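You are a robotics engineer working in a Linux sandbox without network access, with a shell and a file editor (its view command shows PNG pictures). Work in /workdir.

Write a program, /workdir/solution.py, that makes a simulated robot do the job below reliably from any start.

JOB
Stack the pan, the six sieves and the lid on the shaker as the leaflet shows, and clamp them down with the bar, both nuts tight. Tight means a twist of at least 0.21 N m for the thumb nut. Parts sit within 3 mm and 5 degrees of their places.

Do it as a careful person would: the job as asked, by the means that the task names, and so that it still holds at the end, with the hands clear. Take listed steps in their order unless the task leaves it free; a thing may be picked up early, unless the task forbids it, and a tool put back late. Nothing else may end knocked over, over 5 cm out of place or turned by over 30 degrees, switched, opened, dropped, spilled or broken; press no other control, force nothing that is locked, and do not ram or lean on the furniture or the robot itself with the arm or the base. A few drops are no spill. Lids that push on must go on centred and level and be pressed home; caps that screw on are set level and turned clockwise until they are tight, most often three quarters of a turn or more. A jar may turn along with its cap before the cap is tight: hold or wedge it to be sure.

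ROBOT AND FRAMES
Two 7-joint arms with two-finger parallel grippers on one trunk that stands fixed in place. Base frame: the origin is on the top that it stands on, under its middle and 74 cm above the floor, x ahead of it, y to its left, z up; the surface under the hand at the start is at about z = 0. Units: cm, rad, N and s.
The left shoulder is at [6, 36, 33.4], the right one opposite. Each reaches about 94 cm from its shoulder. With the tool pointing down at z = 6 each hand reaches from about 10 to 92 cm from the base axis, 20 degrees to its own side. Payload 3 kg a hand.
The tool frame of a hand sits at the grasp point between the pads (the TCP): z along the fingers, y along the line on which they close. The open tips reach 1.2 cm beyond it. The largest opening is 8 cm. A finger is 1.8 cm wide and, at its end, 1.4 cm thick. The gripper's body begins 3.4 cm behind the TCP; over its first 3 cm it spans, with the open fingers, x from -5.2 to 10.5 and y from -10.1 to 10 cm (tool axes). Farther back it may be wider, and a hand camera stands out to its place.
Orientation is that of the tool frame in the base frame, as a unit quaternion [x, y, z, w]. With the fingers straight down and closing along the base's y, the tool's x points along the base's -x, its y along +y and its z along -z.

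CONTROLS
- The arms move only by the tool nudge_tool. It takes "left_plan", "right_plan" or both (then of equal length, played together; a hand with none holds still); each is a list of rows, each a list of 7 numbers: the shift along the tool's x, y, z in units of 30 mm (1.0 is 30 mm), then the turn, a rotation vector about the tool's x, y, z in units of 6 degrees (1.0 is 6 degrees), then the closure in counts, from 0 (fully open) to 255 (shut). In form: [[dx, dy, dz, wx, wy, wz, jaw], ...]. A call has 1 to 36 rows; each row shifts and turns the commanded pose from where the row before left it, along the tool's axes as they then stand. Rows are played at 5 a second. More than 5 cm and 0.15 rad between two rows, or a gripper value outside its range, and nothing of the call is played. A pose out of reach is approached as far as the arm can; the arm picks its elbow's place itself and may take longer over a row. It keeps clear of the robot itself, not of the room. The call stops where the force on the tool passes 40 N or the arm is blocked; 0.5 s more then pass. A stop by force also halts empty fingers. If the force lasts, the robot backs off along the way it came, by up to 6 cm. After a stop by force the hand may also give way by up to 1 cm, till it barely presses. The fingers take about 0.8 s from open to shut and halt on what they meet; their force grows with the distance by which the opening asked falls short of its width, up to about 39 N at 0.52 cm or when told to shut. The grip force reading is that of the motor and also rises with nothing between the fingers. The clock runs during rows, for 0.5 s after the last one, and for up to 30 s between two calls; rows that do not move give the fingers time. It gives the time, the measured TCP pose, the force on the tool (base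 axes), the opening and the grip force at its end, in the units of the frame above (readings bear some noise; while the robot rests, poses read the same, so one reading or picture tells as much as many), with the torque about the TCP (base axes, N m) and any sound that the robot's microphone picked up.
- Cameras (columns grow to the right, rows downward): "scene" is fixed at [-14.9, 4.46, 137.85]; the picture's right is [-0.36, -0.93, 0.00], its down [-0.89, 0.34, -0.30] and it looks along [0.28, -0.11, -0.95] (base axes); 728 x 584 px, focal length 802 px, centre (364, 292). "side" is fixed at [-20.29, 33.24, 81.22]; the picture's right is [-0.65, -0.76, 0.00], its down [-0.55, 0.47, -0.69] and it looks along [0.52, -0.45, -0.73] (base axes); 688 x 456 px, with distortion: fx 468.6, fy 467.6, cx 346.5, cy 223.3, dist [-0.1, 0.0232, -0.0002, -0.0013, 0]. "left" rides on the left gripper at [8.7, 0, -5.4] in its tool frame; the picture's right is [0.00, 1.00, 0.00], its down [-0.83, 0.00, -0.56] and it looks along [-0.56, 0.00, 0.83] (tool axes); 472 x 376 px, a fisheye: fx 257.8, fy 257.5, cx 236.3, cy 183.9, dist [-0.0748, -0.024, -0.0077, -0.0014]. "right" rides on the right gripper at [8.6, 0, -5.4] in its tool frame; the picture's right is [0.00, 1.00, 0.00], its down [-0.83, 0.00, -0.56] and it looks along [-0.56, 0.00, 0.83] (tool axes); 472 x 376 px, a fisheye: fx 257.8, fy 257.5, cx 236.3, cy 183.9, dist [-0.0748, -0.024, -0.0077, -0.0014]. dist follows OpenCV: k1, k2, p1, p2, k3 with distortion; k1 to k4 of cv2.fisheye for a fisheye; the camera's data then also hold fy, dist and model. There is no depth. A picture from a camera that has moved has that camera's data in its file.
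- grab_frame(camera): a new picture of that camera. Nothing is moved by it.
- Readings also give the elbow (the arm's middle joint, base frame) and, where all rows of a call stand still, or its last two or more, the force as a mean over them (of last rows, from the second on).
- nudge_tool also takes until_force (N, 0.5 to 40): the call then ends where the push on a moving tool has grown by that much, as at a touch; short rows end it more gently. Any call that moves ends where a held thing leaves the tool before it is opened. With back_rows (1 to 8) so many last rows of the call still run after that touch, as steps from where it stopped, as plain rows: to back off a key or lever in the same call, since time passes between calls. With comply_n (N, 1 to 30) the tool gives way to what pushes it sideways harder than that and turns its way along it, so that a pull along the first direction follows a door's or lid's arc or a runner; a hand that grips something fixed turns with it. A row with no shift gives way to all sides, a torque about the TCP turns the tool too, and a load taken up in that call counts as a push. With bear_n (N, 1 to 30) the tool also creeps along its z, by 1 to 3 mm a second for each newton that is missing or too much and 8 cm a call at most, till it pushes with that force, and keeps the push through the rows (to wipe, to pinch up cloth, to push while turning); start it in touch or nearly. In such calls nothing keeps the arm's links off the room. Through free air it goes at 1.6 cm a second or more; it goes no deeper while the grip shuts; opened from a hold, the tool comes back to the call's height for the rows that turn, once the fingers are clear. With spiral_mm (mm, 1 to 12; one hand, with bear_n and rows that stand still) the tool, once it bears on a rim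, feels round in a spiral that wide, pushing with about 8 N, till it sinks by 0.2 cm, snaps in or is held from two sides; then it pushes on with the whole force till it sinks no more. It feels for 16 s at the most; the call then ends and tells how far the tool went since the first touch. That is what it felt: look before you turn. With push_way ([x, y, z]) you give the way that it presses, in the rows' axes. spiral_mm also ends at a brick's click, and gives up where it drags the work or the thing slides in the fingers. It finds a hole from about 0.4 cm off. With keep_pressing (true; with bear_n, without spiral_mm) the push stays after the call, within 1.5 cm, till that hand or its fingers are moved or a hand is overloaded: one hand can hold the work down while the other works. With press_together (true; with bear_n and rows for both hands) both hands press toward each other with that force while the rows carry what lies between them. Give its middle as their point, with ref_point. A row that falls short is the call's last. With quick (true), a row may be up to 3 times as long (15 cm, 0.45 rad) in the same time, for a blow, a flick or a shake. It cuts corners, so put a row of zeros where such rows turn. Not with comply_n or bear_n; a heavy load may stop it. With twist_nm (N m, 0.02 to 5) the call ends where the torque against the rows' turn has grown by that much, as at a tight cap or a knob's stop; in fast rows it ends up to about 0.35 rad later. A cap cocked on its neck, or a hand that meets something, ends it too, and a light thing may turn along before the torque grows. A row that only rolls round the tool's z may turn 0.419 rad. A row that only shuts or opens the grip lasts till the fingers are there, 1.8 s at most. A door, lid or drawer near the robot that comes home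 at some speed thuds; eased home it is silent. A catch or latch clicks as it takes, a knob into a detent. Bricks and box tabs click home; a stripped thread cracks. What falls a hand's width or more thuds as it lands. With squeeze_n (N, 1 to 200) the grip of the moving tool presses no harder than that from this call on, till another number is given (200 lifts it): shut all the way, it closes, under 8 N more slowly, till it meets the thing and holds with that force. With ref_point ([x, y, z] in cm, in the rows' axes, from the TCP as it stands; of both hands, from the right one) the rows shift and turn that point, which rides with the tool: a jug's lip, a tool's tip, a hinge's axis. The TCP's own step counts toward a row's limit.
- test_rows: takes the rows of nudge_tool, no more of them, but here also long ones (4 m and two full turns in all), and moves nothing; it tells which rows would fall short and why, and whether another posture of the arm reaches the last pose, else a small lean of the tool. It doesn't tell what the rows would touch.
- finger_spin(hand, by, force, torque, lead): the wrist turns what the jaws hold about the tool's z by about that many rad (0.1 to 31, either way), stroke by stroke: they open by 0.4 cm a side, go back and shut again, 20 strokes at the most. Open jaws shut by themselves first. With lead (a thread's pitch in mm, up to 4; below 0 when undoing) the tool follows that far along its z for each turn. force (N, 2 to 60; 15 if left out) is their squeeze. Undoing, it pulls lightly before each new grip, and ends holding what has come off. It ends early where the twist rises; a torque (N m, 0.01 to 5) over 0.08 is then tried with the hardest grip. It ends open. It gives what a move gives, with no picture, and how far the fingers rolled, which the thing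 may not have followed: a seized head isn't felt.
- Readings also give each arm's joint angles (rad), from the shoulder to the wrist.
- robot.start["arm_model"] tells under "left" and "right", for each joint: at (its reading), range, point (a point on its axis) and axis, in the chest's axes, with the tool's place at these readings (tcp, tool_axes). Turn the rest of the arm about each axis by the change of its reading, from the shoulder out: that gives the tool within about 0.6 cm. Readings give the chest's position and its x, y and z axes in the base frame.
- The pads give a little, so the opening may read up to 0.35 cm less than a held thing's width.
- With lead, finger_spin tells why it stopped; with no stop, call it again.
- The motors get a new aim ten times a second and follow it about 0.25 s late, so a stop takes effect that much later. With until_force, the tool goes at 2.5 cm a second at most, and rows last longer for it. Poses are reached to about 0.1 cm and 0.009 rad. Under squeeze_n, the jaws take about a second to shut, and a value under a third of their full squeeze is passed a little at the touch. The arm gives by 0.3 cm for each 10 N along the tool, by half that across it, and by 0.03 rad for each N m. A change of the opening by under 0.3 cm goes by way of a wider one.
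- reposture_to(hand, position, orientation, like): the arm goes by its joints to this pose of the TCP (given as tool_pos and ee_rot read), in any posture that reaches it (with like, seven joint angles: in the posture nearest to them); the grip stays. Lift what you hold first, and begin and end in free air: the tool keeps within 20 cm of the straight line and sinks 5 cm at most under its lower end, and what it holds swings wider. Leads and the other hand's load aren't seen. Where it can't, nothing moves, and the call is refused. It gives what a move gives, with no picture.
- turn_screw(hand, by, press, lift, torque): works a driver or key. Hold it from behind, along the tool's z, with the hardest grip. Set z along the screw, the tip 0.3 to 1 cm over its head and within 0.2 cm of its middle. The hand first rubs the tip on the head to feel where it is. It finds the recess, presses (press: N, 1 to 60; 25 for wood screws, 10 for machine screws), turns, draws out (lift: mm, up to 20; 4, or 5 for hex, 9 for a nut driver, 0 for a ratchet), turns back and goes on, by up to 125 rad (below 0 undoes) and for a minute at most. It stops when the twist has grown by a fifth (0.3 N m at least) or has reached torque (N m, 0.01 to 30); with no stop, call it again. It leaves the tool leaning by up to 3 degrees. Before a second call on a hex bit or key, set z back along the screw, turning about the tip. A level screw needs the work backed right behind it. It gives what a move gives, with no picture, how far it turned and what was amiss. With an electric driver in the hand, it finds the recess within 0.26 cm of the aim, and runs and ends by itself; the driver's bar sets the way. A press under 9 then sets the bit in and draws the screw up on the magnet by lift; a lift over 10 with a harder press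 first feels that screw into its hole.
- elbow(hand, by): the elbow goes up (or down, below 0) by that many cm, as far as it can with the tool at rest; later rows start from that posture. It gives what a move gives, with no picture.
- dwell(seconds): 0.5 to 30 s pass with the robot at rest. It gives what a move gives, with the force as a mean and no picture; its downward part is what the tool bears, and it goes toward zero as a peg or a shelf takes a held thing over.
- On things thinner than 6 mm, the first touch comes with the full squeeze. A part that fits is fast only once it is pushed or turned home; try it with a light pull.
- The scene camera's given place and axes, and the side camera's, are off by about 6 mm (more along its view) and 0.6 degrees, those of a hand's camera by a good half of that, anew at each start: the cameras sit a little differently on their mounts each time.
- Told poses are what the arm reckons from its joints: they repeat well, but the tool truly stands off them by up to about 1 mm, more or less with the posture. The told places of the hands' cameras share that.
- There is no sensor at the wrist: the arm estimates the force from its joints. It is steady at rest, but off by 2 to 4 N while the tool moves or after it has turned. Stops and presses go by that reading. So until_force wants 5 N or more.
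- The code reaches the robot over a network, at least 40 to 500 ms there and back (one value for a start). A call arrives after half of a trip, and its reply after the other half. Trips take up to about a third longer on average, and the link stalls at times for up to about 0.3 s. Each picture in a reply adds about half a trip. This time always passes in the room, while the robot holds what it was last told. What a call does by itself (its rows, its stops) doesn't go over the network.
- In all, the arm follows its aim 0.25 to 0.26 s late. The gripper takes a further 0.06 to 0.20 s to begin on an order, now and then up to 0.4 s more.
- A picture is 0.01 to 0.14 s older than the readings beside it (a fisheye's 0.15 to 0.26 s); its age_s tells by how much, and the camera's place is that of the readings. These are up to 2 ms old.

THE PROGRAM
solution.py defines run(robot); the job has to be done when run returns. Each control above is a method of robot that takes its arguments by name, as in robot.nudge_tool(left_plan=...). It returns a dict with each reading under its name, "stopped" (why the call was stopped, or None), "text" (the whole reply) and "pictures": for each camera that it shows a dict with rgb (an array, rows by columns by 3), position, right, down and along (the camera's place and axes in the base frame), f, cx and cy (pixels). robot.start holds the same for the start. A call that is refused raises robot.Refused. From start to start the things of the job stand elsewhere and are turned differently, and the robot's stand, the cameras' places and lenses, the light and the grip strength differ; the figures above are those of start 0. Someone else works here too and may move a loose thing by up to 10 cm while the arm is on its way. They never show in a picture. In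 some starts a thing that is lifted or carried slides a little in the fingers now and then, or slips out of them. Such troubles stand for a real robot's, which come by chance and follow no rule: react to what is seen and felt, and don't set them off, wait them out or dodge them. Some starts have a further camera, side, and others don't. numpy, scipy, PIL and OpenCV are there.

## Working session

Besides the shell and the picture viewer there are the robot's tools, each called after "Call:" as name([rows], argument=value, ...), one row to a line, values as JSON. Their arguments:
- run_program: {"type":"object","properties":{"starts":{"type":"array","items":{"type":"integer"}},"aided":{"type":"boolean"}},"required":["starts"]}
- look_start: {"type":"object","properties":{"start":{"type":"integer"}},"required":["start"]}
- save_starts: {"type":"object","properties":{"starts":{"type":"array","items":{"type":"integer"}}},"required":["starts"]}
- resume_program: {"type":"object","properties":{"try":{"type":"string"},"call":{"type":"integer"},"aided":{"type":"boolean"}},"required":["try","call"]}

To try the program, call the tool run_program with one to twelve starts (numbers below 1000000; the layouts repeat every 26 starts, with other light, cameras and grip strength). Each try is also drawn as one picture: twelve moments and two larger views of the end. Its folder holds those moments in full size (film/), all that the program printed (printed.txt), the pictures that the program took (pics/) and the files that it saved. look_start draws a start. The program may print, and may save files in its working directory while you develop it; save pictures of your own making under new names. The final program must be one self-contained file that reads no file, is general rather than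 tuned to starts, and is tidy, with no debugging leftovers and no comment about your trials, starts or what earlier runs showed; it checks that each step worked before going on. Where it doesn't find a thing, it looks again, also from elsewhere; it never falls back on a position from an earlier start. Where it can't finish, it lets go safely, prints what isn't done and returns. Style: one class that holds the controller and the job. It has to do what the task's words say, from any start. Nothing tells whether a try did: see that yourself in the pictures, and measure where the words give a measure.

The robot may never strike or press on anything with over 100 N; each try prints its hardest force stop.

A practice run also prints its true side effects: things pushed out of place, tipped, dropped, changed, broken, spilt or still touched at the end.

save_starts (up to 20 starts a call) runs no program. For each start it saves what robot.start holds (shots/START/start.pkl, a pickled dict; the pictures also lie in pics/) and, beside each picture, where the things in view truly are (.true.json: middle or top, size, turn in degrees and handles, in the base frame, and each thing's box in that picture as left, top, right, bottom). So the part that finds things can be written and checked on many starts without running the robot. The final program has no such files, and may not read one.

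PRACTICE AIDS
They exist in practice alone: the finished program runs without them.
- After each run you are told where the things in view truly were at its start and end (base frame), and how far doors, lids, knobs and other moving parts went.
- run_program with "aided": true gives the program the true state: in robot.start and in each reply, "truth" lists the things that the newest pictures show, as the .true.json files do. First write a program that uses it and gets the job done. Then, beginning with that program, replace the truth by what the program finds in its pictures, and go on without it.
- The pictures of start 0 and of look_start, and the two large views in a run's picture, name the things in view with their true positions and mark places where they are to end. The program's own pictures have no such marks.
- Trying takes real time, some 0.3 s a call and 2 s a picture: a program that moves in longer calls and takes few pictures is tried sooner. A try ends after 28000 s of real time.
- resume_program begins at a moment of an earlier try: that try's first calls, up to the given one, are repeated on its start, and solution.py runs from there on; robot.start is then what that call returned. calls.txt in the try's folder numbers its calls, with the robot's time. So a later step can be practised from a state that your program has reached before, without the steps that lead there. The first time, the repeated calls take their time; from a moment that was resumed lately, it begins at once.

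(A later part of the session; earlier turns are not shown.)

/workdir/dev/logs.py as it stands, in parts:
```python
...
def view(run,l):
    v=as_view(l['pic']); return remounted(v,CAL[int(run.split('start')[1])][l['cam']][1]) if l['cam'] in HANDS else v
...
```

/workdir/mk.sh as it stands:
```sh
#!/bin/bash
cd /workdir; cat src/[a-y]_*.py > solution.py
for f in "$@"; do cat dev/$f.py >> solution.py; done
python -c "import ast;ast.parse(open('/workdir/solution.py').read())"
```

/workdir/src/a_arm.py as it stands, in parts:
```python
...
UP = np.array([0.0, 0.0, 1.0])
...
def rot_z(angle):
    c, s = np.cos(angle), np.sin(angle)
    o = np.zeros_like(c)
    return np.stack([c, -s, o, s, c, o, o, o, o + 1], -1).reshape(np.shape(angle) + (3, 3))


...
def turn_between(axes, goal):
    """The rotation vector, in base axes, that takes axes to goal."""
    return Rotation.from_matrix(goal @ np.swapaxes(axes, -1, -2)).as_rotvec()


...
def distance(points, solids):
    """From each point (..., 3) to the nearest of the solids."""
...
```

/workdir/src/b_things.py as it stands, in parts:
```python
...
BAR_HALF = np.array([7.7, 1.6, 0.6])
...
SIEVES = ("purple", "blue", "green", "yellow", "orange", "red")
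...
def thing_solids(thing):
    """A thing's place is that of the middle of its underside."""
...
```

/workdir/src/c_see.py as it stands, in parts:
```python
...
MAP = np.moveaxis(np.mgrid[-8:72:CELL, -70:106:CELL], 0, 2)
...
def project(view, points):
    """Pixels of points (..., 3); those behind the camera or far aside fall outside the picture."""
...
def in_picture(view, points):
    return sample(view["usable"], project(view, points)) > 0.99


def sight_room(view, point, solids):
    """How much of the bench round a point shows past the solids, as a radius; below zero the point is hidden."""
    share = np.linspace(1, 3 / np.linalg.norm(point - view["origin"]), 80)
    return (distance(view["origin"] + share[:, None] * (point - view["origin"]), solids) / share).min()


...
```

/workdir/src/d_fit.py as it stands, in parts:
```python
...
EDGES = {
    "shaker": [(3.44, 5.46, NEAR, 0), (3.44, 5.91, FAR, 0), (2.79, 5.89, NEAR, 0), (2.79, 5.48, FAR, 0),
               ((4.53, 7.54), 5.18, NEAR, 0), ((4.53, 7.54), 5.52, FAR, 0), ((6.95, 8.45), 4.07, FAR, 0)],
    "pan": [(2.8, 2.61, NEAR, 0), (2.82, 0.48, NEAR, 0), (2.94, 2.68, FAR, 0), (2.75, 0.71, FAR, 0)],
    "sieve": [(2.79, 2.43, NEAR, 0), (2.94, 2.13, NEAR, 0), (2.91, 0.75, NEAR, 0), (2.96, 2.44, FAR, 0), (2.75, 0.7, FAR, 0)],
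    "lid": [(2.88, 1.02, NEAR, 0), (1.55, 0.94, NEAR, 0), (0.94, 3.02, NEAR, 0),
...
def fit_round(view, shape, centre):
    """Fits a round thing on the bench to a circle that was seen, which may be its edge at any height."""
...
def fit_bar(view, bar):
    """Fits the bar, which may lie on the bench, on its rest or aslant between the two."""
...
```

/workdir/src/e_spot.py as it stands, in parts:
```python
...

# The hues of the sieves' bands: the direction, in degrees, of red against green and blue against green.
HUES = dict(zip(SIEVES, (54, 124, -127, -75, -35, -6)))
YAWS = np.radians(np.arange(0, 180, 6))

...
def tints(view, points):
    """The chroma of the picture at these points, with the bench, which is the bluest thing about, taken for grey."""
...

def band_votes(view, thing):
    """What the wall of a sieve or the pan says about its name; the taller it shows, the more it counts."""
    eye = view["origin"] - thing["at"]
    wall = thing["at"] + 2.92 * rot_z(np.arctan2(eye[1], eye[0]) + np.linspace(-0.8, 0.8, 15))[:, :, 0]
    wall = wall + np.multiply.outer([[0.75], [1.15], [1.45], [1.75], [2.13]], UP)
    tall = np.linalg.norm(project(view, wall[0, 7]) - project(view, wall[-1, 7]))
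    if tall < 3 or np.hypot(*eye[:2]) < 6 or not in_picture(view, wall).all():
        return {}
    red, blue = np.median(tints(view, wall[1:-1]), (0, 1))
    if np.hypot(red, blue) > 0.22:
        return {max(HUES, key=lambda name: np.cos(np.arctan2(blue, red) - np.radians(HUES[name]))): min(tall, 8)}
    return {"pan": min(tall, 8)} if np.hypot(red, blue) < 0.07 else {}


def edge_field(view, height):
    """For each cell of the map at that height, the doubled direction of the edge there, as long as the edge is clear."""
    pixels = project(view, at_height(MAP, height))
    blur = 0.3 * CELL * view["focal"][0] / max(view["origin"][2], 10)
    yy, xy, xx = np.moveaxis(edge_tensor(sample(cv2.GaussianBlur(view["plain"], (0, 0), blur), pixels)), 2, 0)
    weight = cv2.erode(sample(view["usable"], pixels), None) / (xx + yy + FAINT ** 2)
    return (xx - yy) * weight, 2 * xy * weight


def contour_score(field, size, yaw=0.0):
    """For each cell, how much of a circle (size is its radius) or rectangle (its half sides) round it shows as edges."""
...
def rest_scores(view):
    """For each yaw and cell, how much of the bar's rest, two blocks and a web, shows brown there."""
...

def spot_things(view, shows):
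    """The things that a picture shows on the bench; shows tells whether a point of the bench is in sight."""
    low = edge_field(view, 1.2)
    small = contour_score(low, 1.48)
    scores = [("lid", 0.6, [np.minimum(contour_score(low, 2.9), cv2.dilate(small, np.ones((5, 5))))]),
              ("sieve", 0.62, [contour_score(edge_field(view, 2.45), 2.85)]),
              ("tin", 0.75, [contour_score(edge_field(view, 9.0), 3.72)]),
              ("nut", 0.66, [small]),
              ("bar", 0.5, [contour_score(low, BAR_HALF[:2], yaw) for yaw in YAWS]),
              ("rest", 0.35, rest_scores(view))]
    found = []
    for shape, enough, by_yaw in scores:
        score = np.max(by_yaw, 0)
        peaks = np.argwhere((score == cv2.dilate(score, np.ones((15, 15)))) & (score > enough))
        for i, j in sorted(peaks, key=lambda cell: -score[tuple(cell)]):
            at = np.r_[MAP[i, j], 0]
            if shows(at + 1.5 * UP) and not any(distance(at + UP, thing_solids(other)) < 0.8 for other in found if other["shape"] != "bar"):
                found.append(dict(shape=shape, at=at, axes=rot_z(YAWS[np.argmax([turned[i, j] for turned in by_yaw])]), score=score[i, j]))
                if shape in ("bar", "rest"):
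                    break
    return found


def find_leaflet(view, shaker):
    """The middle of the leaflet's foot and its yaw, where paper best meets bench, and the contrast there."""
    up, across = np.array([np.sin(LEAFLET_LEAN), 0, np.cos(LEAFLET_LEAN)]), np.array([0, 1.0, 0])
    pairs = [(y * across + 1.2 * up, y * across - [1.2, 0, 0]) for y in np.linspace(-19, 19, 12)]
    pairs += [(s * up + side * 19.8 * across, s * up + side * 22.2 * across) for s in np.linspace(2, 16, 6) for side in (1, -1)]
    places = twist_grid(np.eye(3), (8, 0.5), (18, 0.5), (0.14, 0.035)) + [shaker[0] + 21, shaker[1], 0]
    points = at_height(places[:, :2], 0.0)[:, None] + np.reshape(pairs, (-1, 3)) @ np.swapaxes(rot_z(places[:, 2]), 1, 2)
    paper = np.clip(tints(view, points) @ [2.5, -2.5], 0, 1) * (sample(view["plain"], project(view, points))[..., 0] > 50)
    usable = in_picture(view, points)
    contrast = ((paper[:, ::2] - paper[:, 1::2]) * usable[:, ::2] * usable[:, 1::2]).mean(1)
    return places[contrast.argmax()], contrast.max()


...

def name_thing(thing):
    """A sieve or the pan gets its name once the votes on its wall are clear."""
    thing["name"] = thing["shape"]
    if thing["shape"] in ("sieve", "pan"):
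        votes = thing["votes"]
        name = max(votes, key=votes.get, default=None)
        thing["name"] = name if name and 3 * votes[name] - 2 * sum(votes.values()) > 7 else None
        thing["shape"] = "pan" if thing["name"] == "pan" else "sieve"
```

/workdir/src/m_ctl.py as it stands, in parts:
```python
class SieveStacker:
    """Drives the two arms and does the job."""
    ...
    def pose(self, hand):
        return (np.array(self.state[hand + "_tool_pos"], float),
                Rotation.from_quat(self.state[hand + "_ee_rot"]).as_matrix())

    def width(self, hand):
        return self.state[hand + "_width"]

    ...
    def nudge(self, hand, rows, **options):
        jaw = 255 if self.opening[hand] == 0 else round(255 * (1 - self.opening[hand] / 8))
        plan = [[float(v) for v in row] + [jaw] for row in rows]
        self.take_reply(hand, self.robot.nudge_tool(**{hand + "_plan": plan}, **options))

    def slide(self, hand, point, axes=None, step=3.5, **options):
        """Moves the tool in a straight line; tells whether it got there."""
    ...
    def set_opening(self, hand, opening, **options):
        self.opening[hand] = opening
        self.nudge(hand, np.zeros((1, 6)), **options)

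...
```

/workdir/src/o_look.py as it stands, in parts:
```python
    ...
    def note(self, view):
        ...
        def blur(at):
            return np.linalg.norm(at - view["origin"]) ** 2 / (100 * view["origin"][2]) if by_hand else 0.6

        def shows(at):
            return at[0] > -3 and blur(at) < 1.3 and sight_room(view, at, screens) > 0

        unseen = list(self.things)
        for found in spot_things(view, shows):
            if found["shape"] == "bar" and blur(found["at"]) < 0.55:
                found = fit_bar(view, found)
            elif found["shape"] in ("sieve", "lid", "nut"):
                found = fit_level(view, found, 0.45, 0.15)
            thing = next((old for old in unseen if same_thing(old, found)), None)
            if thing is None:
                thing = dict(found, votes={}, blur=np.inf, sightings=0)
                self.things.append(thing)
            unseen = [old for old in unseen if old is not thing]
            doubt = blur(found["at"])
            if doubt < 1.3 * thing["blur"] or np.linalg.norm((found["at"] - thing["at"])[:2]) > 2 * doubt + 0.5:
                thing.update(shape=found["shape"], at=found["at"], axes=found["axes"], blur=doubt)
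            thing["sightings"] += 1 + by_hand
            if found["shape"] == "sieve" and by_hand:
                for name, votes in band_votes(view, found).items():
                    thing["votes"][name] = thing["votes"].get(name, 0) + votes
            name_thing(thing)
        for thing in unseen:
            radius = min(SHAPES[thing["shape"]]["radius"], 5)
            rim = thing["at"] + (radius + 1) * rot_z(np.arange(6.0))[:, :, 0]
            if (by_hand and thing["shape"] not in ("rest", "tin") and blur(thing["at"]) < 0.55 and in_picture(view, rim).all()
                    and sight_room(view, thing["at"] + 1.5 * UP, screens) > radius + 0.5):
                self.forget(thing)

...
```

```bash
cd /workdir; python - <<'EOF'
p='src/e_spot.py'; s=open(p).read()
s=s.replace('''# The hues of the sieves' bands: the direction, in degrees, of red against green and blue against green.
HUES = dict(zip(SIEVES, (54, 124, -127, -75, -35, -6)))
''','''# The tints of the sieves' bands, as red against green and blue against green: the direction in degrees, and the strength.
TINTS = dict(zip(SIEVES, ((54, 0.42), (120, 0.32), (-130, 0.45), (-74, 0.9), (-39, 0.8), (-6, 0.7))))
''')
a=s.index('def band_votes'); b=s.index('def edge_field')
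s=s[:a]+'''def band_vote(view, thing):
    """The name that the wall of a sieve or the pan shows, and a weight up to 1 for how tall and strong it shows."""
    eye = view["origin"] - thing["at"]
    wall = thing["at"] + 2.92 * rot_z(np.arctan2(eye[1], eye[0]) + np.linspace(-0.8, 0.8, 15))[:, :, 0]
    wall = wall + np.multiply.outer([[0.75], [1.15], [1.45], [1.75], [2.13]], UP)
    tall = min(np.linalg.norm(project(view, wall[0, 7]) - project(view, wall[-1, 7])), 10) / 12
    if tall < 0.25 or np.hypot(*eye[:2]) < 6 or not in_picture(view, wall).all():
        return None, 0.0
    red, blue = np.median(tints(view, wall[1:-1]), (0, 1))
    strength = np.hypot(red, blue)
    if strength > 0.2:
        name = max(TINTS, key=lambda name: np.cos(np.arctan2(blue, red) - np.radians(TINTS[name][0])))
        return name, tall * min(strength / TINTS[name][1], 1) ** 2
    return ("pan", tall ** 1.5) if strength < 0.07 else (None, 0.0)


'''+s[b:]
a=s.index('def spot_things'); b=s.index('def find_leaflet')
s=s[:a]+'''def spot_things(view, shows):
    """The things that a picture shows on the bench; shows tells whether a point of the bench is in sight."""
    low, discs = edge_field(view, 1.2), ("sieve", "pan", "lid")
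    scores = [(discs, 2.45, 0.62, [contour_score(edge_field(view, 2.45), 2.85)]),
              (discs, 1.2, 0.62, [contour_score(low, 2.9)]),
              (("tin",), 9.0, 0.75, [contour_score(edge_field(view, 9.0), 3.72)]),
              (("nut",), 1.2, 0.66, [contour_score(low, 1.48)]),
              (("bar",), 1.2, 0.48, [contour_score(low, BAR_HALF[:2], yaw) for yaw in YAWS]),
              (("rest",), 1.0, 0.35, rest_scores(view))]
    found = []
    for shapes, height, enough, by_yaw in scores:
        score = np.max(by_yaw, 0)
        peaks = np.argwhere((score == cv2.dilate(score, np.ones((15, 15)))) & (score > enough))
        for i, j in sorted(peaks, key=lambda cell: -score[tuple(cell)]):
            at = np.r_[MAP[i, j], 0]
            if not shows(at + 1.5 * UP):
                continue
            thing = dict(shape=shapes[0], at=at, axes=rot_z(YAWS[np.argmax([turned[i, j] for turned in by_yaw])]), match=1.0)
            if shapes[0] == "bar":
                thing = fit_bar(view, thing)
            elif shapes[0] in EDGES:
                thing = max((fit_round(view, shape, at + height * UP) for shape in shapes), key=lambda fit: fit["match"])
            taken = [part for other in found if other["shape"] != "bar" for part in thing_solids(other)]
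            if thing["match"] > 0.48 and distance(thing["at"] + UP, taken) > 0.8:
                found.append(thing)
                if shapes[0] in ("bar", "rest"):
                    break
    return found


'''+s[b:]
a=s.index('def name_thing')
s=s[:a]+'''def name_thing(thing, vote, weight):
    """A sieve or the pan gets its name once the votes on its wall are clear; a good new look outweighs old ones."""
    thing["name"] = thing["shape"]
    if thing["shape"] in ("sieve", "pan"):
        votes = thing["votes"] = {name: old * (1 - weight) for name, old in thing["votes"].items()}
        votes[vote] = votes.get(vote, 0) + weight
        name = max(votes, key=votes.get)
        thing["name"] = name if 3 * votes[name] - 2 * sum(votes.values()) > 0.25 else None
        thing["shape"] = "pan" if thing["name"] == "pan" else "sieve"
'''
open(p,'w').write(s)
p='src/o_look.py'; s=open(p).read()
a=s.index('        def shows(at):'); b=s.index('            thing = next((old')
s=s[:a]+'''        def shows(at):
            return (at[0] > -3 and blur(at) < 1.3 and sight_room(view, at, screens) > 0
                    and distance(at * [1, 1, 0], self.fixtures) > 0.8)

        unseen = list(self.things)
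        for found in spot_things(view, shows):
'''+s[b:]
a=s.index('            if found["shape"] == "sieve" and by_hand'); b=s.index('        for thing in unseen:')
s=s[:a]+'''            name_thing(thing, *(band_vote(view, found) if found["shape"] in ("sieve", "pan") and by_hand else (None, 0.0)))
'''+s[b:]
open(p,'w').write(s)
EOF
cd dev; python a1.py 0 1 2 3 5 6 7 8 13 15 19 20 21 22 23 25 31 | cut -c1-200; cd ..; ./mk.sh w
```

```text
0 11 0.9 1.9 ['miss green room 1.9', 'miss tin room -1.9']Traceback (most recent call last):
  File "/workdir/dev/a1.py", line 20, in <module>
    else: o.append(f"FALSE {t['shape']} {t['at'][:2]} {t['score']:.2f} near {T[k]['name']} {d[k]:.1f}")
                                                       ~^^^^^^^^^
KeyError: 'score'
```

Call:
run_program(starts=[4,5,1], aided=true)

```text
start 4: the program ran to its end; ended at 1236 s after 376 calls; force stops 1, the hardest at 40 N; side effects: none; picture: runs/022_start4/film.png
truly, at the start (base frame, cm): catch pan middle [40.5, -22.8, 1.4], turned -67.0 degrees; purple sieve middle [17.9, 8.7, 1.3], turned 122.0 degrees; blue sieve middle [45.6, 5.3, 1.3], turned 78.0 degrees; green sieve middle [18.1, -25.4, 1.3], turned 36.0 degrees; yellow sieve middle [29.5, 22.2, 1.3], turned 144.0 degrees; orange sieve middle [7.2, 13.5, 1.3], turned -2.0 degrees; red sieve middle [29.5, -20.6, 1.3], turned 49.0 degrees; sieve lid middle [40.0, -40.1, 1.6], turned -123.0 degrees; clamp bar middle [49.7, 29.1, 0.6], turned -7.0 degrees; thumb nut middle [22.8, -32.7, 0.9], turned 2.0 degrees; thumb nut middle [52.6, -29.9, 0.9], turned 125.0 degrees; iron powder tin middle [65.0, -48.5, 4.5], turned -96.0 degrees; leaflet middle [61.9, -3.5, 13.3], turned -90.0 degrees
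truly, at the end (base frame, cm): catch pan middle [31.0, -3.5, 6.8], turned -76.0 degrees; purple sieve middle [30.9, -3.5, 8.9], turned 69.0 degrees; blue sieve middle [30.9, -3.5, 10.9], turned 54.0 degrees; green sieve middle [30.8, -3.5, 12.9], turned 75.0 degrees; yellow sieve middle [30.8, -3.4, 14.9], turned 167.0 degrees; orange sieve middle [30.8, -3.4, 16.9], turned 137.0 degrees; red sieve middle [30.8, -3.4, 18.9], turned 40.0 degrees; sieve lid middle [30.9, -3.4, 21.2], turned -40.0 degrees; clamp bar middle [31.0, -3.4, 21.5], turned -90.0 degrees; thumb nut middle [31.0, -9.7, 23.0], turned 72.0 degrees; thumb nut middle [31.0, 2.7, 23.0], turned 136.0 degrees
FELT 89 7 [-0.32  0.26  0.06]
NOTAKE orange 169
NOTAKE orange 184
ASIDE orange 195
SLID orange 198 [-0.1   0.    0.01] [-0.  0. -0.]
TIGHT 38.048
TIGHT 38.397
UNSEATED nut 342 (array([-0.14,  0.19,  0.35]), 'tilt', np.float64(1.9), 'match', 0.58)
STOP 346 nudge_tool stopped in row 2 (left hand): the force on the tool passed its limit at 40 N (the readings
SLID nut 347 [-0.12  0.    0.59] [-0.  3.  0.]
STOP 348 nudge_tool stopped in row 1 (left hand): the held thing left the tool; the commanded pose is now the 
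The nut slipped out of the left hand.
TIGHT 15.481000000000002
TIGHT 6.528
TIGHT 0.681
The stack is built and clamped.
clock 1236 calls 376 pics 66 cpu 86

start 5: the program ran to its end; ended at 1175 s after 451 calls; force stops 0; side effects: none; picture: runs/022_start5/film.png
truly, at the start (base frame, cm): catch pan middle [25.3, -27.3, 1.4], turned 83.0 degrees; purple sieve middle [32.4, 14.3, 1.3], turned 77.0 degrees; blue sieve middle [30.0, 24.7, 1.3], turned -3.0 degrees; green sieve middle [44.6, -11.6, 1.3], turned 64.0 degrees; yellow sieve middle [42.3, 29.0, 1.3], turned -31.0 degrees; orange sieve middle [17.2, 18.2, 1.3], turned 91.0 degrees; red sieve middle [11.8, 1.3, 1.3], turned 36.0 degrees; sieve lid middle [42.7, -39.0, 1.6], turned -23.0 degrees; clamp bar middle [46.5, 6.2, 1.8], turned -88.0 degrees; thumb nut middle [40.2, 1.6, 0.9], turned -112.0 degrees; thumb nut middle [46.1, -23.3, 0.9], turned 136.0 degrees; bar rest middle [44.8, 12.5, 0.7], turned -98.0 degrees; leaflet middle [61.7, -0.9, 13.3], turned -91.0 degrees
truly, at the end (base frame, cm): catch pan middle [30.9, -3.5, 6.8], turned 91.0 degrees; purple sieve middle [30.9, -3.4, 8.9], turned 56.0 degrees; blue sieve middle [30.9, -3.4, 10.9], turned 63.0 degrees; green sieve middle [30.9, -3.4, 12.9], turned 55.0 degrees; yellow sieve middle [30.8, -3.4, 14.9], turned -25.0 degrees; orange sieve middle [30.8, -3.4, 16.9], turned 67.0 degrees; red sieve middle [30.9, -3.4, 18.9], turned -144.0 degrees; sieve lid middle [31.0, -3.4, 21.2], turned 32.0 degrees; clamp bar middle [31.1, -3.5, 21.5], turned -90.0 degrees; thumb nut middle [31.0, -9.7, 23.0], turned 82.0 degrees; thumb nut middle [31.0, 2.7, 23.0], turned 110.0 degrees
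NOTAKE pan 42
FELT 80 4 [ 0.03  0.14 -0.01]
NOTAKE red 202
NOTAKE red 214
NOTAKE red 226
NOTAKE red 238
NOTAKE red 250
ASIDE red 266
NOTAKE red 278
ASIDE bar 340
NOTAKE bar 352
TIGHT 37.646
ASIDE nut 407
TIGHT 37.943
TIGHT 4.206
TIGHT 0.035
The stack is built and clamped.
clock 1175 calls 451 pics 113 cpu 169

start 1: the program ran to its end; ended at 1415 s after 409 calls; force stops 0; side effects: none; picture: runs/022_start1/film.png
truly, at the start (base frame, cm): catch pan middle [51.0, -36.3, 1.4], turned 79.0 degrees; purple sieve middle [45.9, 12.0, 1.3], turned 39.0 degrees; blue sieve middle [13.6, 19.3, 1.3], turned 89.0 degrees; green sieve middle [29.0, -23.2, 1.3], turned -138.0 degrees; yellow sieve middle [27.1, 20.6, 1.3], turned 132.0 degrees; orange sieve middle [43.1, 41.9, 1.3], turned -170.0 degrees; red sieve middle [39.4, -15.3, 1.3], turned 179.0 degrees; sieve lid middle [44.6, 1.4, 1.6], turned -88.0 degrees; clamp bar middle [12.7, 4.2, 0.6], turned -70.0 degrees; thumb nut middle [29.4, -15.2, 0.9], turned -119.0 degrees; thumb nut middle [46.7, -24.3, 0.9], turned -78.0 degrees; leaflet middle [61.9, 1.5, 13.3], turned -90.0 degrees; iron powder tin middle [65.0, -43.5, 4.5], turned -96.0 degrees
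truly, at the end (base frame, cm): catch pan middle [31.0, 1.5, 6.8], turned -159.0 degrees; purple sieve middle [30.9, 1.5, 8.9], turned 47.0 degrees; blue sieve middle [30.9, 1.5, 10.9], turned 22.0 degrees; green sieve middle [30.9, 1.6, 12.9], turned -102.0 degrees; yellow sieve middle [30.8, 1.6, 14.9], turned 137.0 degrees; orange sieve middle [30.8, 1.6, 16.9], turned 91.0 degrees; red sieve middle [30.8, 1.6, 18.9], turned 166.0 degrees; sieve lid middle [30.9, 1.6, 21.2], turned 107.0 degrees; clamp bar middle [31.0, 1.5, 21.5], turned 90.0 degrees; thumb nut middle [31.0, -4.7, 23.0], turned -157.0 degrees; thumb nut middle [31.0, 7.7, 23.0], turned -56.0 degrees
SLID pan 46 [-0.01  0.    0.17] [ 0. -2.  0.]
STOP 63 nudge_tool stopped in row 4 (right hand): the held thing left the tool; the commanded pose is now the
The sieve slipped out of the right hand.
NOTAKE purple 64
SLID blue 111 [-0.02  0.    0.08] [ 0. -1.  0.]
STOP 153 nudge_tool stopped in row 3 (right hand): the held thing left the tool; the commanded pose is now the
The sieve slipped out of the right hand.
NOTAKE yellow 153
STOP 191 nudge_tool stopped in row 4 (left hand): the held thing left the tool; the commanded pose is now the 
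The sieve slipped out of the left hand.
NOTAKE orange 192
SLID red 233 [-0.07  0.    0.18] [-0. -2.  0.]
ASIDE lid 251
ASIDE bar 288
SLID bar 290 [-0.47  0.    1.7 ] [ -0. -14.   0.]
SLID bar 311 [ 0.01 -0.    0.27] [ 0. -0.  0.]
TIGHT 40.003
TIGHT 42.621
TIGHT 21.136
TIGHT 5.114
TIGHT 2.653
TIGHT 8.308
TIGHT 22.951
TIGHT 9.879
Not done: the nuts are not known to be tight.
clock 1415 calls 409 pics 81 cpu 112
```

```bash
cd /workdir/runs/022_start1; awk '/FIND nut/{f=1} f' moves.txt | grep -v -E ' repos |note' | cut -c1-330
```

```text
FIND nut nut[ 46.6 -24.2] {} None
REACH fetch ('left', array([ 46.64, -24.25,   1.6 ]), 'lean', 0, True, array([ 0.,  0., 28.]), np.float64(2.5)) cpu 0.2
323 PIC 73 left take
324 nudge l [46.68, -24.28, 8.58] w 4.77 F [0.7, 0.8, 1.9] t558 dt3.5  
325 PIC 74 left examine
EXAMINE True nut[ 46.7 -24.2] [ 46.66 -24.15   0.  ] TRUE-fit [ 0.04 -0.15  0.  ] tilt 0
326 nudge l [46.67, -24.17, 5.14] w 4.77 F [2.2, 0.1, 2.9] t560 dt2.3  
327 nudge l [46.63, -24.15, 1.59] w 4.77 F [-2.9, 1.7, -1.7] t562 dt2.0  
328 nudge l [46.63, -24.16, 1.59] w 2.94 F [-1.2, 1.9, -0.9] t564 dt1.4  
329 nudge l [46.65, -24.11, 8.61] w 2.94 F [-1.9, 0.4, -1.1] t565 dt1.4  
330 nudge l [46.65, -24.19, 29.61] w 2.94 F [-2.3, 2.0, -1.7] t567 dt2.0  
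TAKE nut True
REACH seat ('left', array([30.94,  7.79, 24.49]), 'lean', None, None, array([0.  , 0.  , 6.51]), np.float64(1.6)) cpu 0.1
333 nudge l [30.9, 7.74, 31.04] w 2.94 F [-3.2, 1.7, -2.8] t572 dt0.8  
334 PIC 75 left seat
LOAD match 0.69 slid [0. 0. 0.] [0. 0. 0.] TRUE-fit [ 0.01 -0.16 -0.05] tilt 0
AIM nut [30.93  7.81 22.9 ] [0. 0. 0.]
335 nudge l [30.95, 7.8, 26.32] w 2.94 F [0.0, 0.8, -1.1] t573 dt1.3  
336 nudge l [30.94, 7.81, 26.32] w 2.94 F [-1.0, 0.5, -3.9] t574 dt0.8  
337 nudge l [30.94, 7.8, 24.52] w 2.94 F [-1.0, 0.7, 1.7] t577 dt3.3 stopped in row 13 (left hand): the force on the tool changed by as much as was asked; the  
TOUCH [0.   0.01 0.03]
338 finge l [31.02, 7.77, 24.06] w 4.56 F [-2.0, -1.1, 1.7] t646 dt68.3  ['fingers rolled: 19.722', 'strokes: 7']
339 finge l [31.03, 7.75, 23.76] w 4.56 F [-2.7, 1.4, 0.9] t711 dt65.4  ['fingers rolled: 15.708', 'strokes: 6']
340 finge l [31.04, 7.75, 23.66] w 4.58 F [-1.1, 0.5, 1.3] t750 dt39.1 the twist at the wrist rose to the torque asked for ['fingers rolled: 4.573', 'strokes: 4', 'stopped: the twist at the wrist rose to the torque asked for']
!! TIGHT 40.003
341 nudge l [31.04, 7.75, 23.66] w 4.18 F [-2.0, 0.2, 1.2] t751 dt1.4  
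342 nudge l [31.0, 7.73, 31.05] w 4.18 F [-1.1, -0.9, 2.3] t753 dt1.6  
343 nudge l [30.95, 7.74, 31.01] w 4.18 F [-1.2, 0.2, 1.6] t758 dt4.6  
344 PIC 76 left inspect_seat
INSPECT nut True (array([0.1 , 0.02, 0.03]), 'tilt', np.float64(1.3), 'match', 0.56) TRUE-fit [ 0.07 -0.11  0.  ] tilt 0
345 nudge l [30.92, 7.75, 31.0] w 4.18 F [-0.4, 2.1, 1.4] t759 dt1.1  
346 nudge l [30.92, 7.75, 31.0] w 4.18 F [0.0, 2.0, 1.3] t760 dt0.8  
FIND nut nut[ 29.3 -15.2] {} None
REACH fetch ('left', array([ 29.32, -15.23,   1.6 ]), 'lean', 0, True, array([ 0.,  0., 28.]), np.float64(3.9)) cpu 0.1
348 PIC 77 left take
349 nudge l [29.36, -15.18, 8.59] w 4.77 F [-1.2, 1.6, 2.2] t765 dt3.3  
350 PIC 78 left examine
EXAMINE True nut[ 29.4 -15.1] [ 29.39 -15.15   0.  ] TRUE-fit [ 0.01 -0.05  0.  ] tilt 0
351 nudge l [29.33, -15.12, 5.12] w 4.77 F [-0.4, -0.5, 2.5] t768 dt2.4  
352 nudge l [29.39, -15.11, 1.62] w 4.77 F [0.3, 0.5, -1.9] t770 dt2.0  
353 nudge l [29.37, -15.17, 1.6] w 2.86 F [0.7, 1.4, -2.2] t771 dt1.5  
354 nudge l [29.35, -15.14, 8.59] w 2.86 F [1.0, 0.2, -1.7] t772 dt1.4  
355 nudge l [29.27, -15.25, 29.66] w 2.86 F [1.6, 1.7, -2.2] t774 dt2.0  
TAKE nut True
REACH seat ('left', array([30.99, -4.6 , 24.5 ]), 'lean', None, None, array([0. , 0. , 6.5]), np.float64(1.6)) cpu 0.1
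357 nudge l [31.04, -4.62, 30.98] w 2.86 F [1.2, -0.1, -1.7] t778 dt0.8  
358 PIC 79 left seat
LOAD match 0.73 slid [0. 0. 0.] [0. 0. 0.] TRUE-fit [-0.04  0.02  0.02] tilt 0
AIM nut [30.99 -4.59 22.9 ] [0. 0. 0.]
359 nudge l [30.97, -4.63, 26.3] w 2.86 F [-1.3, -0.3, -1.8] t779 dt1.3  
360 nudge l [30.97, -4.62, 26.32] w 2.86 F [-1.0, -0.4, -1.1] t780 dt0.8  
361 nudge l [30.99, -4.64, 24.51] w 2.86 F [2.2, 0.3, 0.1] t783 dt3.4 stopped in row 14 (left hand): the force on the tool changed by as much as was asked; the  
TOUCH [-0.   -0.04  0.01]
362 finge l [31.0, -4.67, 24.01] w 4.47 F [0.2, 2.5, 1.3] t848 dt64.7  ['fingers rolled: 19.024', 'strokes: 7']
363 finge l [31.0, -4.65, 23.67] w 4.47 F [1.0, -0.3, 0.6] t911 dt63.2  ['fingers rolled: 15.708', 'strokes: 6']
364 finge l [30.95, -4.68, 23.72] w 4.45 F [1.4, 1.4, 0.1] t962 dt50.4 the twist at the wrist rose to the torque asked for ['fingers rolled: 7.889', 'strokes: 5', 'stopped: the twist at the wrist rose to the torque asked for']
!! TIGHT 42.621
365 nudge l [30.95, -4.69, 23.72] w 4.18 F [1.4, 1.7, 0.4] t963 dt1.3  
366 nudge l [30.9, -4.68, 31.07] w 4.18 F [-0.9, -0.7, 0.4] t964 dt1.7  
367 nudge l [31.0, -4.61, 31.06] w 4.18 F [2.3, 1.2, -0.8] t968 dt3.8  
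368 PIC 80 left inspect_seat
INSPECT nut True (array([ 0.07,  0.05, -0.  ]), 'tilt', np.float64(0.4), 'match', 0.67) TRUE-fit [ 0.01 -0.11  0.  ] tilt 0
369 nudge l [30.99, -4.62, 31.05] w 4.18 F [0.9, 2.1, -1.3] t969 dt1.0  
370 nudge l [30.99, -4.62, 31.05] w 4.18 F [1.1, 1.9, -1.1] t970 dt0.9  
REACH retighten ('left', array([30.93,  7.81, 24.5 ]), 'lean', None, None, array([0. , 0. , 6.5]), np.float64(1.5)) cpu 0.0
372 nudge l [30.96, 7.84, 27.04] w 4.77 F [1.2, 0.5, 1.4] t973 dt1.0  
373 nudge l [31.02, 7.81, 23.73] w 4.77 F [-0.8, 0.4, -2.3] t975 dt2.0  
374 finge l [31.0, 7.66, 24.2] w 4.62 F [-0.2, 0.2, 0.7] t1044 dt69.5  ['fingers rolled: 16.581', 'strokes: 6']
375 finge l [30.97, 7.74, 24.26] w 4.54 F [-2.6, -1.7, -1.6] t1084 dt40.0 the twist at the wrist rose to the torque asked for ['fingers rolled: 4.555', 'strokes: 4', 'stopped: the twist at the wrist rose to the torque asked for']
!! TIGHT 21.136
376 nudge l [30.98, 7.78, 29.32] w 4.54 F [-0.3, -0.6, -0.9] t1086 dt1.4  
377 nudge l [31.0, 7.74, 31.07] w 4.54 F [-1.1, 0.9, 0.5] t1090 dt4.6  
REACH retighten ('left', array([30.99, -4.59, 24.5 ]), 'lean', None, None, array([0. , 0. , 6.5]), np.float64(1.5)) cpu 0.1
379 nudge l [31.01, -4.64, 26.96] w 4.83 F [-1.5, -0.1, -1.2] t1093 dt1.0  
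380 nudge l [31.01, -4.64, 23.73] w 4.83 F [0.7, -0.2, 2.2] t1095 dt2.0  
381 finge l [31.04, -4.67, 23.9] w 4.54 F [0.2, 0.1, 1.7] t1126 dt31.7 the twist at the wrist rose to the torque asked for ['fingers rolled: 5.114', 'strokes: 4', 'stopped: the twist at the wrist rose to the torque asked for']
!! TIGHT 5.114
382 nudge l [31.1, -4.61, 28.91] w 4.54 F [1.0, -1.8, -0.1] t1128 dt1.5  
383 nudge l [31.12, -4.56, 30.99] w 4.54 F [1.0, 2.3, 1.5] t1132 dt4.0  
REACH retighten ('left', array([30.93,  7.81, 24.5 ]), 'lean', None, None, array([0. , 0. , 6.5]), np.float64(1.5)) cpu 0.0
385 nudge l [30.9, 7.82, 26.98] w 4.81 F [2.2, 1.4, -1.1] t1135 dt1.6  
386 nudge l [30.96, 7.82, 23.71] w 4.81 F [0.1, -1.8, 0.6] t1137 dt2.0  
387 finge l [30.99, 7.76, 23.9] w 4.64 F [-0.7, -2.0, 3.0] t1155 dt18.3 the twist at the wrist rose to the torque asked for ['fingers rolled: 2.653', 'strokes: 3', 'stopped: the twist at the wrist rose to the torque asked for']
!! TIGHT 2.653
388 nudge l [31.0, 7.76, 28.88] w 4.64 F [-0.5, 0.2, 0.9] t1157 dt1.4  
389 nudge l [31.0, 7.69, 31.09] w 4.64 F [0.1, -2.2, 2.2] t1162 dt5.4  
REACH retighten ('left', array([30.99, -4.59, 24.5 ]), 'lean', None, None, array([0. , 0. , 6.5]), np.float64(1.5)) cpu 0.1
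391 nudge l [31.02, -4.64, 27.03] w 4.83 F [0.0, -2.3, 1.4] t1166 dt2.3  
392 nudge l [31.0, -4.62, 23.72] w 4.83 F [-2.1, 0.8, 1.4] t1168 dt2.0  
393 finge l [31.04, -4.68, 23.95] w 4.54 F [-2.3, 0.9, 0.5] t1212 dt43.3 the twist at the wrist rose to the torque asked for ['fingers rolled: 8.308', 'strokes: 5', 'stopped: the twist at the wrist rose to the torque asked for']
!! TIGHT 8.308
394 nudge l [31.02, -4.63, 29.0] w 4.54 F [-2.1, -1.0, 0.6] t1213 dt1.4  
395 nudge l [30.95, -4.58, 30.95] w 4.54 F [-1.0, 0.8, -2.0] t1218 dt4.3  
REACH retighten ('left', array([30.93,  7.81, 24.5 ]), 'lean', None, None, array([0. , 0. , 6.5]), np.float64(1.5)) cpu 0.1
397 nudge l [30.89, 7.83, 27.01] w 4.83 F [-3.1, 1.2, 1.2] t1220 dt1.7  
398 nudge l [30.94, 7.83, 23.68] w 4.83 F [1.3, -0.2, -0.7] t1222 dt2.0  
399 finge l [31.02, 7.81, 24.41] w 4.58 F [0.8, -2.6, -0.5] t1289 dt66.8  ['fingers rolled: 16.581', 'strokes: 6']
400 finge l [30.99, 7.7, 24.52] w 4.43 F [-0.9, 0.6, 0.1] t1349 dt59.9 the twist at the wrist rose to the torque asked for ['fingers rolled: 6.37', 'strokes: 7', 'stopped: the twist at the wrist rose to the torque asked for']
!! TIGHT 22.951
401 nudge l [31.03, 7.74, 29.51] w 4.43 F [0.7, 0.2, 0.3] t1351 dt1.5  
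402 nudge l [30.94, 7.78, 30.99] w 4.43 F [2.6, 0.4, -0.6] t1353 dt2.2  
REACH retighten ('left', array([30.99, -4.59, 24.5 ]), 'lean', None, None, array([0. , 0. , 6.5]), np.float64(1.5)) cpu 0.1
404 nudge l [31.03, -4.58, 27.05] w 4.83 F [2.0, -0.5, -1.8] t1356 dt1.0  
405 nudge l [31.01, -4.54, 23.75] w 4.83 F [-1.3, 0.1, 0.9] t1358 dt2.0  
406 finge l [31.01, -4.7, 24.01] w 4.43 F [-2.3, 0.0, 0.5] t1409 dt51.0 the twist at the wrist rose to the torque asked for ['fingers rolled: 9.879', 'strokes: 6', 'stopped: the twist at the wrist rose to the torque asked for']
!! TIGHT 9.879
407 nudge l [31.0, -4.79, 28.92] w 4.43 F [-0.9, 0.6, 1.3] t1411 dt2.2  
408 nudge l [30.98, -4.66, 30.99] w 4.43 F [-1.4, -0.3, 0.5] t1413 dt1.4  
!! clock 1415 calls 409 pics 81 cpu 112
```

```bash
cd /workdir/runs/022_start5; awk '/FIND red/{f=1} /FIND lid/{f=0} f' moves.txt | cut -c1-230 | head -90; ls; cat printed.txt | tail -3
```

```text
FIND red red[11.6  1.3] {None: np.float64(0.0), 'red': np.float64(0.9583876568036329)} None
198 repos r [11.56, 1.29, 30.15] w 7.0 F [1.3, 0.4, 2.5] t354 dt3.3 dq0.02  
REACH fetch ('right', array([11.58,  1.33,  2.1 ]), 'lean', 22, False, array([ 0.,  0., 28.]), np.float64(2.9)) cpu 0.6
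199 PIC 46 right take
   note + [] - []
200 nudge r [11.62, 1.24, 9.13] w 7.72 F [2.4, 1.9, 0.4] t359 dt4.1  
201 PIC 47 right examine
   note + [] - ['red[11.6  1.2]']
EXAMINE False red[11.6  1.2] [11.59  1.23  0.  ] TRUE-fit [0.21 0.07 0.05] tilt 0
202 nudge r [11.57, 1.28, 30.12] w 7.72 F [1.0, -0.2, 0.7] t362 dt3.7  
TAKE red False
!! NOTAKE red 202
203 repos r [19.68, -36.02, 73.3] w 7.72 F [-3.2, -4.1, 0.2] t367 dt4.5 dq0.00  
204 PIC 48 scene searches
   note + ['?[12.   1.4]'] - []
205 PIC 49 left searches
   note + [] - []
206 PIC 50 right searches
   note + [] - []
207 repos r [38.1, -10.24, 48.93] w 7.72 F [-0.5, 0.1, -0.6] t375 dt7.8 dq0.00  
208 repos r [16.63, 4.04, 17.96] w 7.72 F [0.4, 1.1, 0.5] t377 dt2.5 dq0.09  
REACH look_at ('right', array([16.63,  4.05, 18.  ]), 'lean', None, None, array([0., 0., 0.]), np.float64(2.4)) cpu 0.1
209 PIC 51 right look_at
   note + [] - []
FIND red red[11.6  1.3] {None: np.float64(0.0), 'red': np.float64(0.4840777548656091)} None
210 repos r [11.57, 1.33, 30.1] w 7.72 F [0.1, -0.8, 1.3] t381 dt4.0 dq0.01  
REACH fetch ('right', array([11.57,  1.31,  2.1 ]), 'lean', 22, False, array([ 0.,  0., 28.]), np.float64(2.8)) cpu 0.4
211 PIC 52 right take
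   note + [] - []
212 nudge r [11.59, 1.05, 9.12] w 7.72 F [2.0, 0.8, 0.5] t385 dt3.9  
213 PIC 53 right examine
   note + [] - ['red[11.6  1.1]']
EXAMINE False red[11.6  1.1] [11.64  1.09  0.  ] TRUE-fit [0.16 0.21 0.05] tilt 0
214 nudge r [11.51, 1.29, 30.11] w 7.72 F [0.1, 1.7, 0.7] t389 dt3.9  
TAKE red False
!! NOTAKE red 214
215 repos r [19.67, -36.0, 73.3] w 7.72 F [-2.6, -3.1, -0.3] t393 dt4.5 dq0.01  
216 PIC 54 scene searches
   note + ['?[12.   1.4]'] - []
217 PIC 55 left searches
   note + [] - []
218 PIC 56 right searches
   note + [] - []
219 repos r [38.06, -10.19, 48.94] w 7.72 F [0.1, 0.2, -0.3] t402 dt8.2 dq0.00  
220 repos r [16.61, 4.05, 17.96] w 7.72 F [0.2, 1.6, 0.2] t404 dt2.5 dq0.09  
REACH look_at ('right', array([16.63,  4.05, 18.  ]), 'lean', None, None, array([0., 0., 0.]), np.float64(2.4)) cpu 0.1
221 PIC 57 right look_at
   note + [] - []
FIND red red[11.6  1.3] {None: np.float64(0.0), 'red': np.float64(0.384857705996031)} None
222 repos r [11.62, 1.36, 30.12] w 7.72 F [0.6, -2.0, 0.3] t409 dt4.5 dq0.01  
REACH fetch ('right', array([11.59,  1.35,  2.1 ]), 'lean', 22, False, array([ 0.,  0., 28.]), np.float64(2.8)) cpu 0.6
223 PIC 58 right take
   note + [] - []
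224 nudge r [11.56, 1.23, 9.08] w 7.72 F [0.0, -0.1, 0.5] t412 dt3.8  
225 PIC 59 right examine
   note + [] - ['red[11.5  1.2]']
EXAMINE False red[11.5  1.2] [11.53  1.21  0.  ] TRUE-fit [0.27 0.09 0.05] tilt 0
226 nudge r [11.58, 1.29, 30.08] w 7.72 F [0.8, 1.1, 0.4] t416 dt3.9  
TAKE red False
!! NOTAKE red 226
227 repos r [19.69, -35.97, 73.3] w 7.72 F [-2.7, -3.7, 0.6] t421 dt4.5 dq0.01  
228 PIC 60 scene searches
   note + ['?[12.   1.4]'] - []
229 PIC 61 left searches
   note + [] - []
230 PIC 62 right searches
   note + [] - []
231 repos r [38.09, -10.3, 48.91] w 7.72 F [-0.2, -0.4, -0.4] t429 dt8.4 dq0.01  
232 repos r [16.6, 4.01, 17.96] w 7.72 F [0.4, 0.7, 0.3] t432 dt2.5 dq0.09  
REACH look_at ('right', array([16.63,  4.05, 18.  ]), 'lean', None, None, array([0., 0., 0.]), np.float64(2.4)) cpu 0.2
233 PIC 63 right look_at
   note + [] - []
FIND red red[11.6  1.3] {None: np.float64(0.0), 'red': np.float64(0.4453285422178962)} None
234 repos r [11.54, 1.37, 30.13] w 7.72 F [0.5, 0.2, 0.3] t436 dt4.5 dq0.00  
REACH fetch ('right', array([11.59,  1.33,  2.1 ]), 'lean', 22, False, array([ 0.,  0., 28.]), np.float64(2.8)) cpu 0.6
235 PIC 64 right take
   note + [] - []
236 nudge r [11.5, 1.14, 9.08] w 7.72 F [0.0, 0.2, -0.4] t440 dt3.7  
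237 PIC 65 right examine
   note + [] - ['red[11.6  1.2]']
EXAMINE False red[11.6  1.2] [11.61  1.21  0.  ] TRUE-fit [0.19 0.09 0.05] tilt 0
238 nudge r [11.61, 1.35, 30.13] w 7.72 F [0.5, -0.5, 1.1] t443 dt3.5  
TAKE red False
!! NOTAKE red 238
239 repos r [19.71, -36.04, 73.34] w 7.72 F [-2.8, -4.0, -0.5] t448 dt4.5 dq0.00  
240 PIC 66 scene searches
   note + ['?[12.   1.4]'] - []
241 PIC 67 left searches
   note + [] - []
242 PIC 68 right searches
calls.txt
film
film.png
log.pkl
moves.txt
pics
printed.txt
solution.py
TIGHT 0.035
The stack is built and clamped.
clock 1175 calls 451 pics 113 cpu 169
```

```bash
cd /workdir; cat > dev/p1.py <<'EOF'

def run(robot):
    J=SieveStacker(robot); h='left'; np.set_printoptions(precision=3,suppress=True)
    def nuts():
        T=robot.grab_frame(camera='scene')['truth']+robot.grab_frame(camera='left')['truth']
        return sorted({(t['centre'][1],t['centre'][2],t['yaw']) for t in T if t['name']=='thumb nut'})
    for y in (7.78,-4.62,7.78):
        J.opening[h]=4.8
        J.slide(h,np.array([30.98,y,31.])); J.slide(h,np.array([30.98,y,23.7]),step=1.5); print('open',J.state['left_moment'],nuts())
        J.set_opening(h,0,squeeze_n=200); a0=J.pose(h)[1]; print('shut',J.state['left_moment'],J.width(h),J.state['left_grip_force'])
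        for k in range(12):
            J.nudge(h,[[0,0,0,0,0,.25]]*2+[[0]*6]*2); m=J.state['left_moment']
            print(k,round(np.degrees(turn_between(a0,J.pose(h)[1])[2]),1),m,J.state['stopped'],nuts() if k%2 else '')
            if abs(m[2])>.42: break
        J.set_opening(h,4.8); print('opened',J.state['left_moment'],nuts()); J.aim[h]=J.pose(h)
        J.slide(h,np.array([30.98,y,31.])); J.slide(h,np.array([30.98,y,31.]),a0)
EOF
./mk.sh p1; sed -n '368,372p' runs/022_start1/calls.txt | cut -c1-200
```

```text
368 968.4 s grab_frame
369 969.3 s nudge_tool
370 970.2 s nudge_tool
371 971.7 s reposture_to
372 972.7 s nudge_tool
```

Call:
resume_program(try="022_start1", call=370, aided=true)

```text
start 1: the program ran to its end; ended at 1050 s after 91 calls; force stops 0; side effects: none; picture: runs/023_start1/film.png
truly, at the start (base frame, cm): catch pan middle [51.0, -36.3, 1.4], turned 79.0 degrees; purple sieve middle [45.9, 12.0, 1.3], turned 39.0 degrees; blue sieve middle [13.6, 19.3, 1.3], turned 89.0 degrees; green sieve middle [29.0, -23.2, 1.3], turned -138.0 degrees; yellow sieve middle [27.1, 20.6, 1.3], turned 132.0 degrees; orange sieve middle [43.1, 41.9, 1.3], turned -170.0 degrees; red sieve middle [39.4, -15.3, 1.3], turned 179.0 degrees; sieve lid middle [44.6, 1.4, 1.6], turned -88.0 degrees; clamp bar middle [12.7, 4.2, 0.6], turned -70.0 degrees; thumb nut middle [29.4, -15.2, 0.9], turned -119.0 degrees; thumb nut middle [46.7, -24.3, 0.9], turned -78.0 degrees; leaflet middle [61.9, 1.5, 13.3], turned -90.0 degrees; iron powder tin middle [65.0, -43.5, 4.5], turned -96.0 degrees
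truly, at the end (base frame, cm): catch pan middle [31.0, 1.5, 6.8], turned -159.0 degrees; purple sieve middle [30.9, 1.5, 8.9], turned 47.0 degrees; blue sieve middle [30.9, 1.5, 10.9], turned 22.0 degrees; green sieve middle [30.9, 1.6, 12.9], turned -102.0 degrees; yellow sieve middle [30.8, 1.6, 14.9], turned 137.0 degrees; orange sieve middle [30.8, 1.6, 16.9], turned 91.0 degrees; red sieve middle [30.8, 1.6, 18.9], turned 166.0 degrees; sieve lid middle [30.9, 1.6, 21.2], turned 107.0 degrees; clamp bar middle [31.0, 1.5, 21.5], turned 90.0 degrees; thumb nut middle [31.0, -4.7, 23.0], turned -157.0 degrees; thumb nut middle [31.0, 7.7, 23.0], turned -58.0 degrees; bar rest middle [43.0, 25.0, 0.7], turned -90.0 degrees; leaflet middle [61.9, 1.5, 13.3], turned -90.0 degrees
open [-0.19, 0.16, -0.06] [(-4.7, 23.0, -149.0), (7.7, 23.0, -48.0)]
shut [-0.44, 0.33, -0.1] 2.9 36.5
0 -2.7 [0.02, 0.05, -0.11] None 
1 -5.7 [0.08, -0.15, -0.13] None [(-4.7, 23.0, -149.0), (7.7, 23.0, -48.0)]
2 -8.3 [-0.25, 0.26, -0.03] None 
3 -11.0 [0.08, -0.11, 0.32] None [(-4.7, 23.0, -149.0), (7.7, 23.0, -49.0)]
4 -13.8 [0.04, 0.24, 0.4] None 
5 -16.7 [-0.08, 0.48, 0.29] None [(-4.7, 23.0, -149.0), (7.7, 23.0, -54.0)]
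6 -19.9 [0.02, 0.22, 0.49] None 
opened [-0.06, 0.18, -0.02] [(-4.7, 23.0, -149.0), (7.7, 23.0, -56.0)]
open [-0.12, 0.09, 0.07] [(-4.7, 23.0, -149.0), (7.7, 23.0, -56.0)]
shut [-0.3, 0.57, -0.13] 2.92 35.9
0 -2.3 [-0.11, 0.18, 0.23] None 
1 -5.6 [0.07, 0.15, 0.02] None [(-4.7, 23.0, -149.0), (7.7, 23.0, -56.0)]
2 -8.8 [0.03, -0.21, 0.07] None 
3 -11.9 [-0.06, -0.14, 0.09] None [(-4.7, 23.0, -150.0), (7.7, 23.0, -56.0)]
4 -15.0 [-0.18, 0.06, -0.15] None 
5 -17.8 [0.06, -0.05, -0.03] None [(-4.7, 23.0, -150.0), (7.7, 23.0, -56.0)]
6 -20.5 [-0.16, 0.24, 0.05] None 
7 -23.2 [-0.08, 0.48, 0.12] None [(-4.7, 23.0, -151.0), (7.7, 23.0, -56.0)]
8 -26.0 [-0.12, 0.06, 0.26] None 
9 -29.2 [0.11, 0.07, 0.4] None [(-4.7, 23.0, -156.0), (7.7, 23.0, -56.0)]
10 -32.1 [-0.13, 0.06, 0.36] None 
11 -35.2 [-0.1, 0.0, 0.25] None [(-4.7, 23.0, -157.0), (7.7, 23.0, -56.0)]
opened [-0.21, 0.2, -0.1] [(-4.7, 23.0, -157.0), (7.7, 23.0, -56.0)]
open [-0.3, -0.05, 0.05] [(-4.7, 23.0, -157.0), (7.7, 23.0, -56.0)]
shut [-0.14, 0.21, -0.01] 2.92 36.4
0 -2.5 [-0.44, 0.45, 0.05] None 
1 -5.8 [-0.18, -0.13, -0.01] None [(-4.7, 23.0, -157.0), (7.7, 23.0, -56.0)]
2 -8.6 [-0.32, 0.15, 0.14] None 
3 -12.0 [-0.2, 0.06, -0.08] None [(-4.7, 23.0, -157.0), (7.7, 23.0, -56.0)]
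4 -14.7 [0.04, 0.0, 0.08] None 
5 -17.2 [-0.3, 0.11, 0.36] None [(-4.7, 23.0, -157.0), (7.7, 23.0, -56.0)]
6 -20.2 [-0.17, 0.2, 0.37] None 
7 -23.3 [-0.16, 0.28, 0.32] None [(-4.7, 23.0, -157.0), (7.7, 23.0, -57.0)]
8 -26.2 [-0.16, 0.48, 0.15] None 
9 -29.7 [-0.19, 0.29, 0.18] None [(-4.7, 23.0, -157.0), (7.7, 23.0, -58.0)]
10 -32.2 [0.12, 0.39, 0.17] None 
11 -35.7 [-0.22, 0.32, 0.12] None [(-4.7, 23.0, -157.0), (7.7, 23.0, -58.0)]
opened [0.0, -0.05, -0.09] [(-4.7, 23.0, -157.0), (7.7, 23.0, -58.0)]
```

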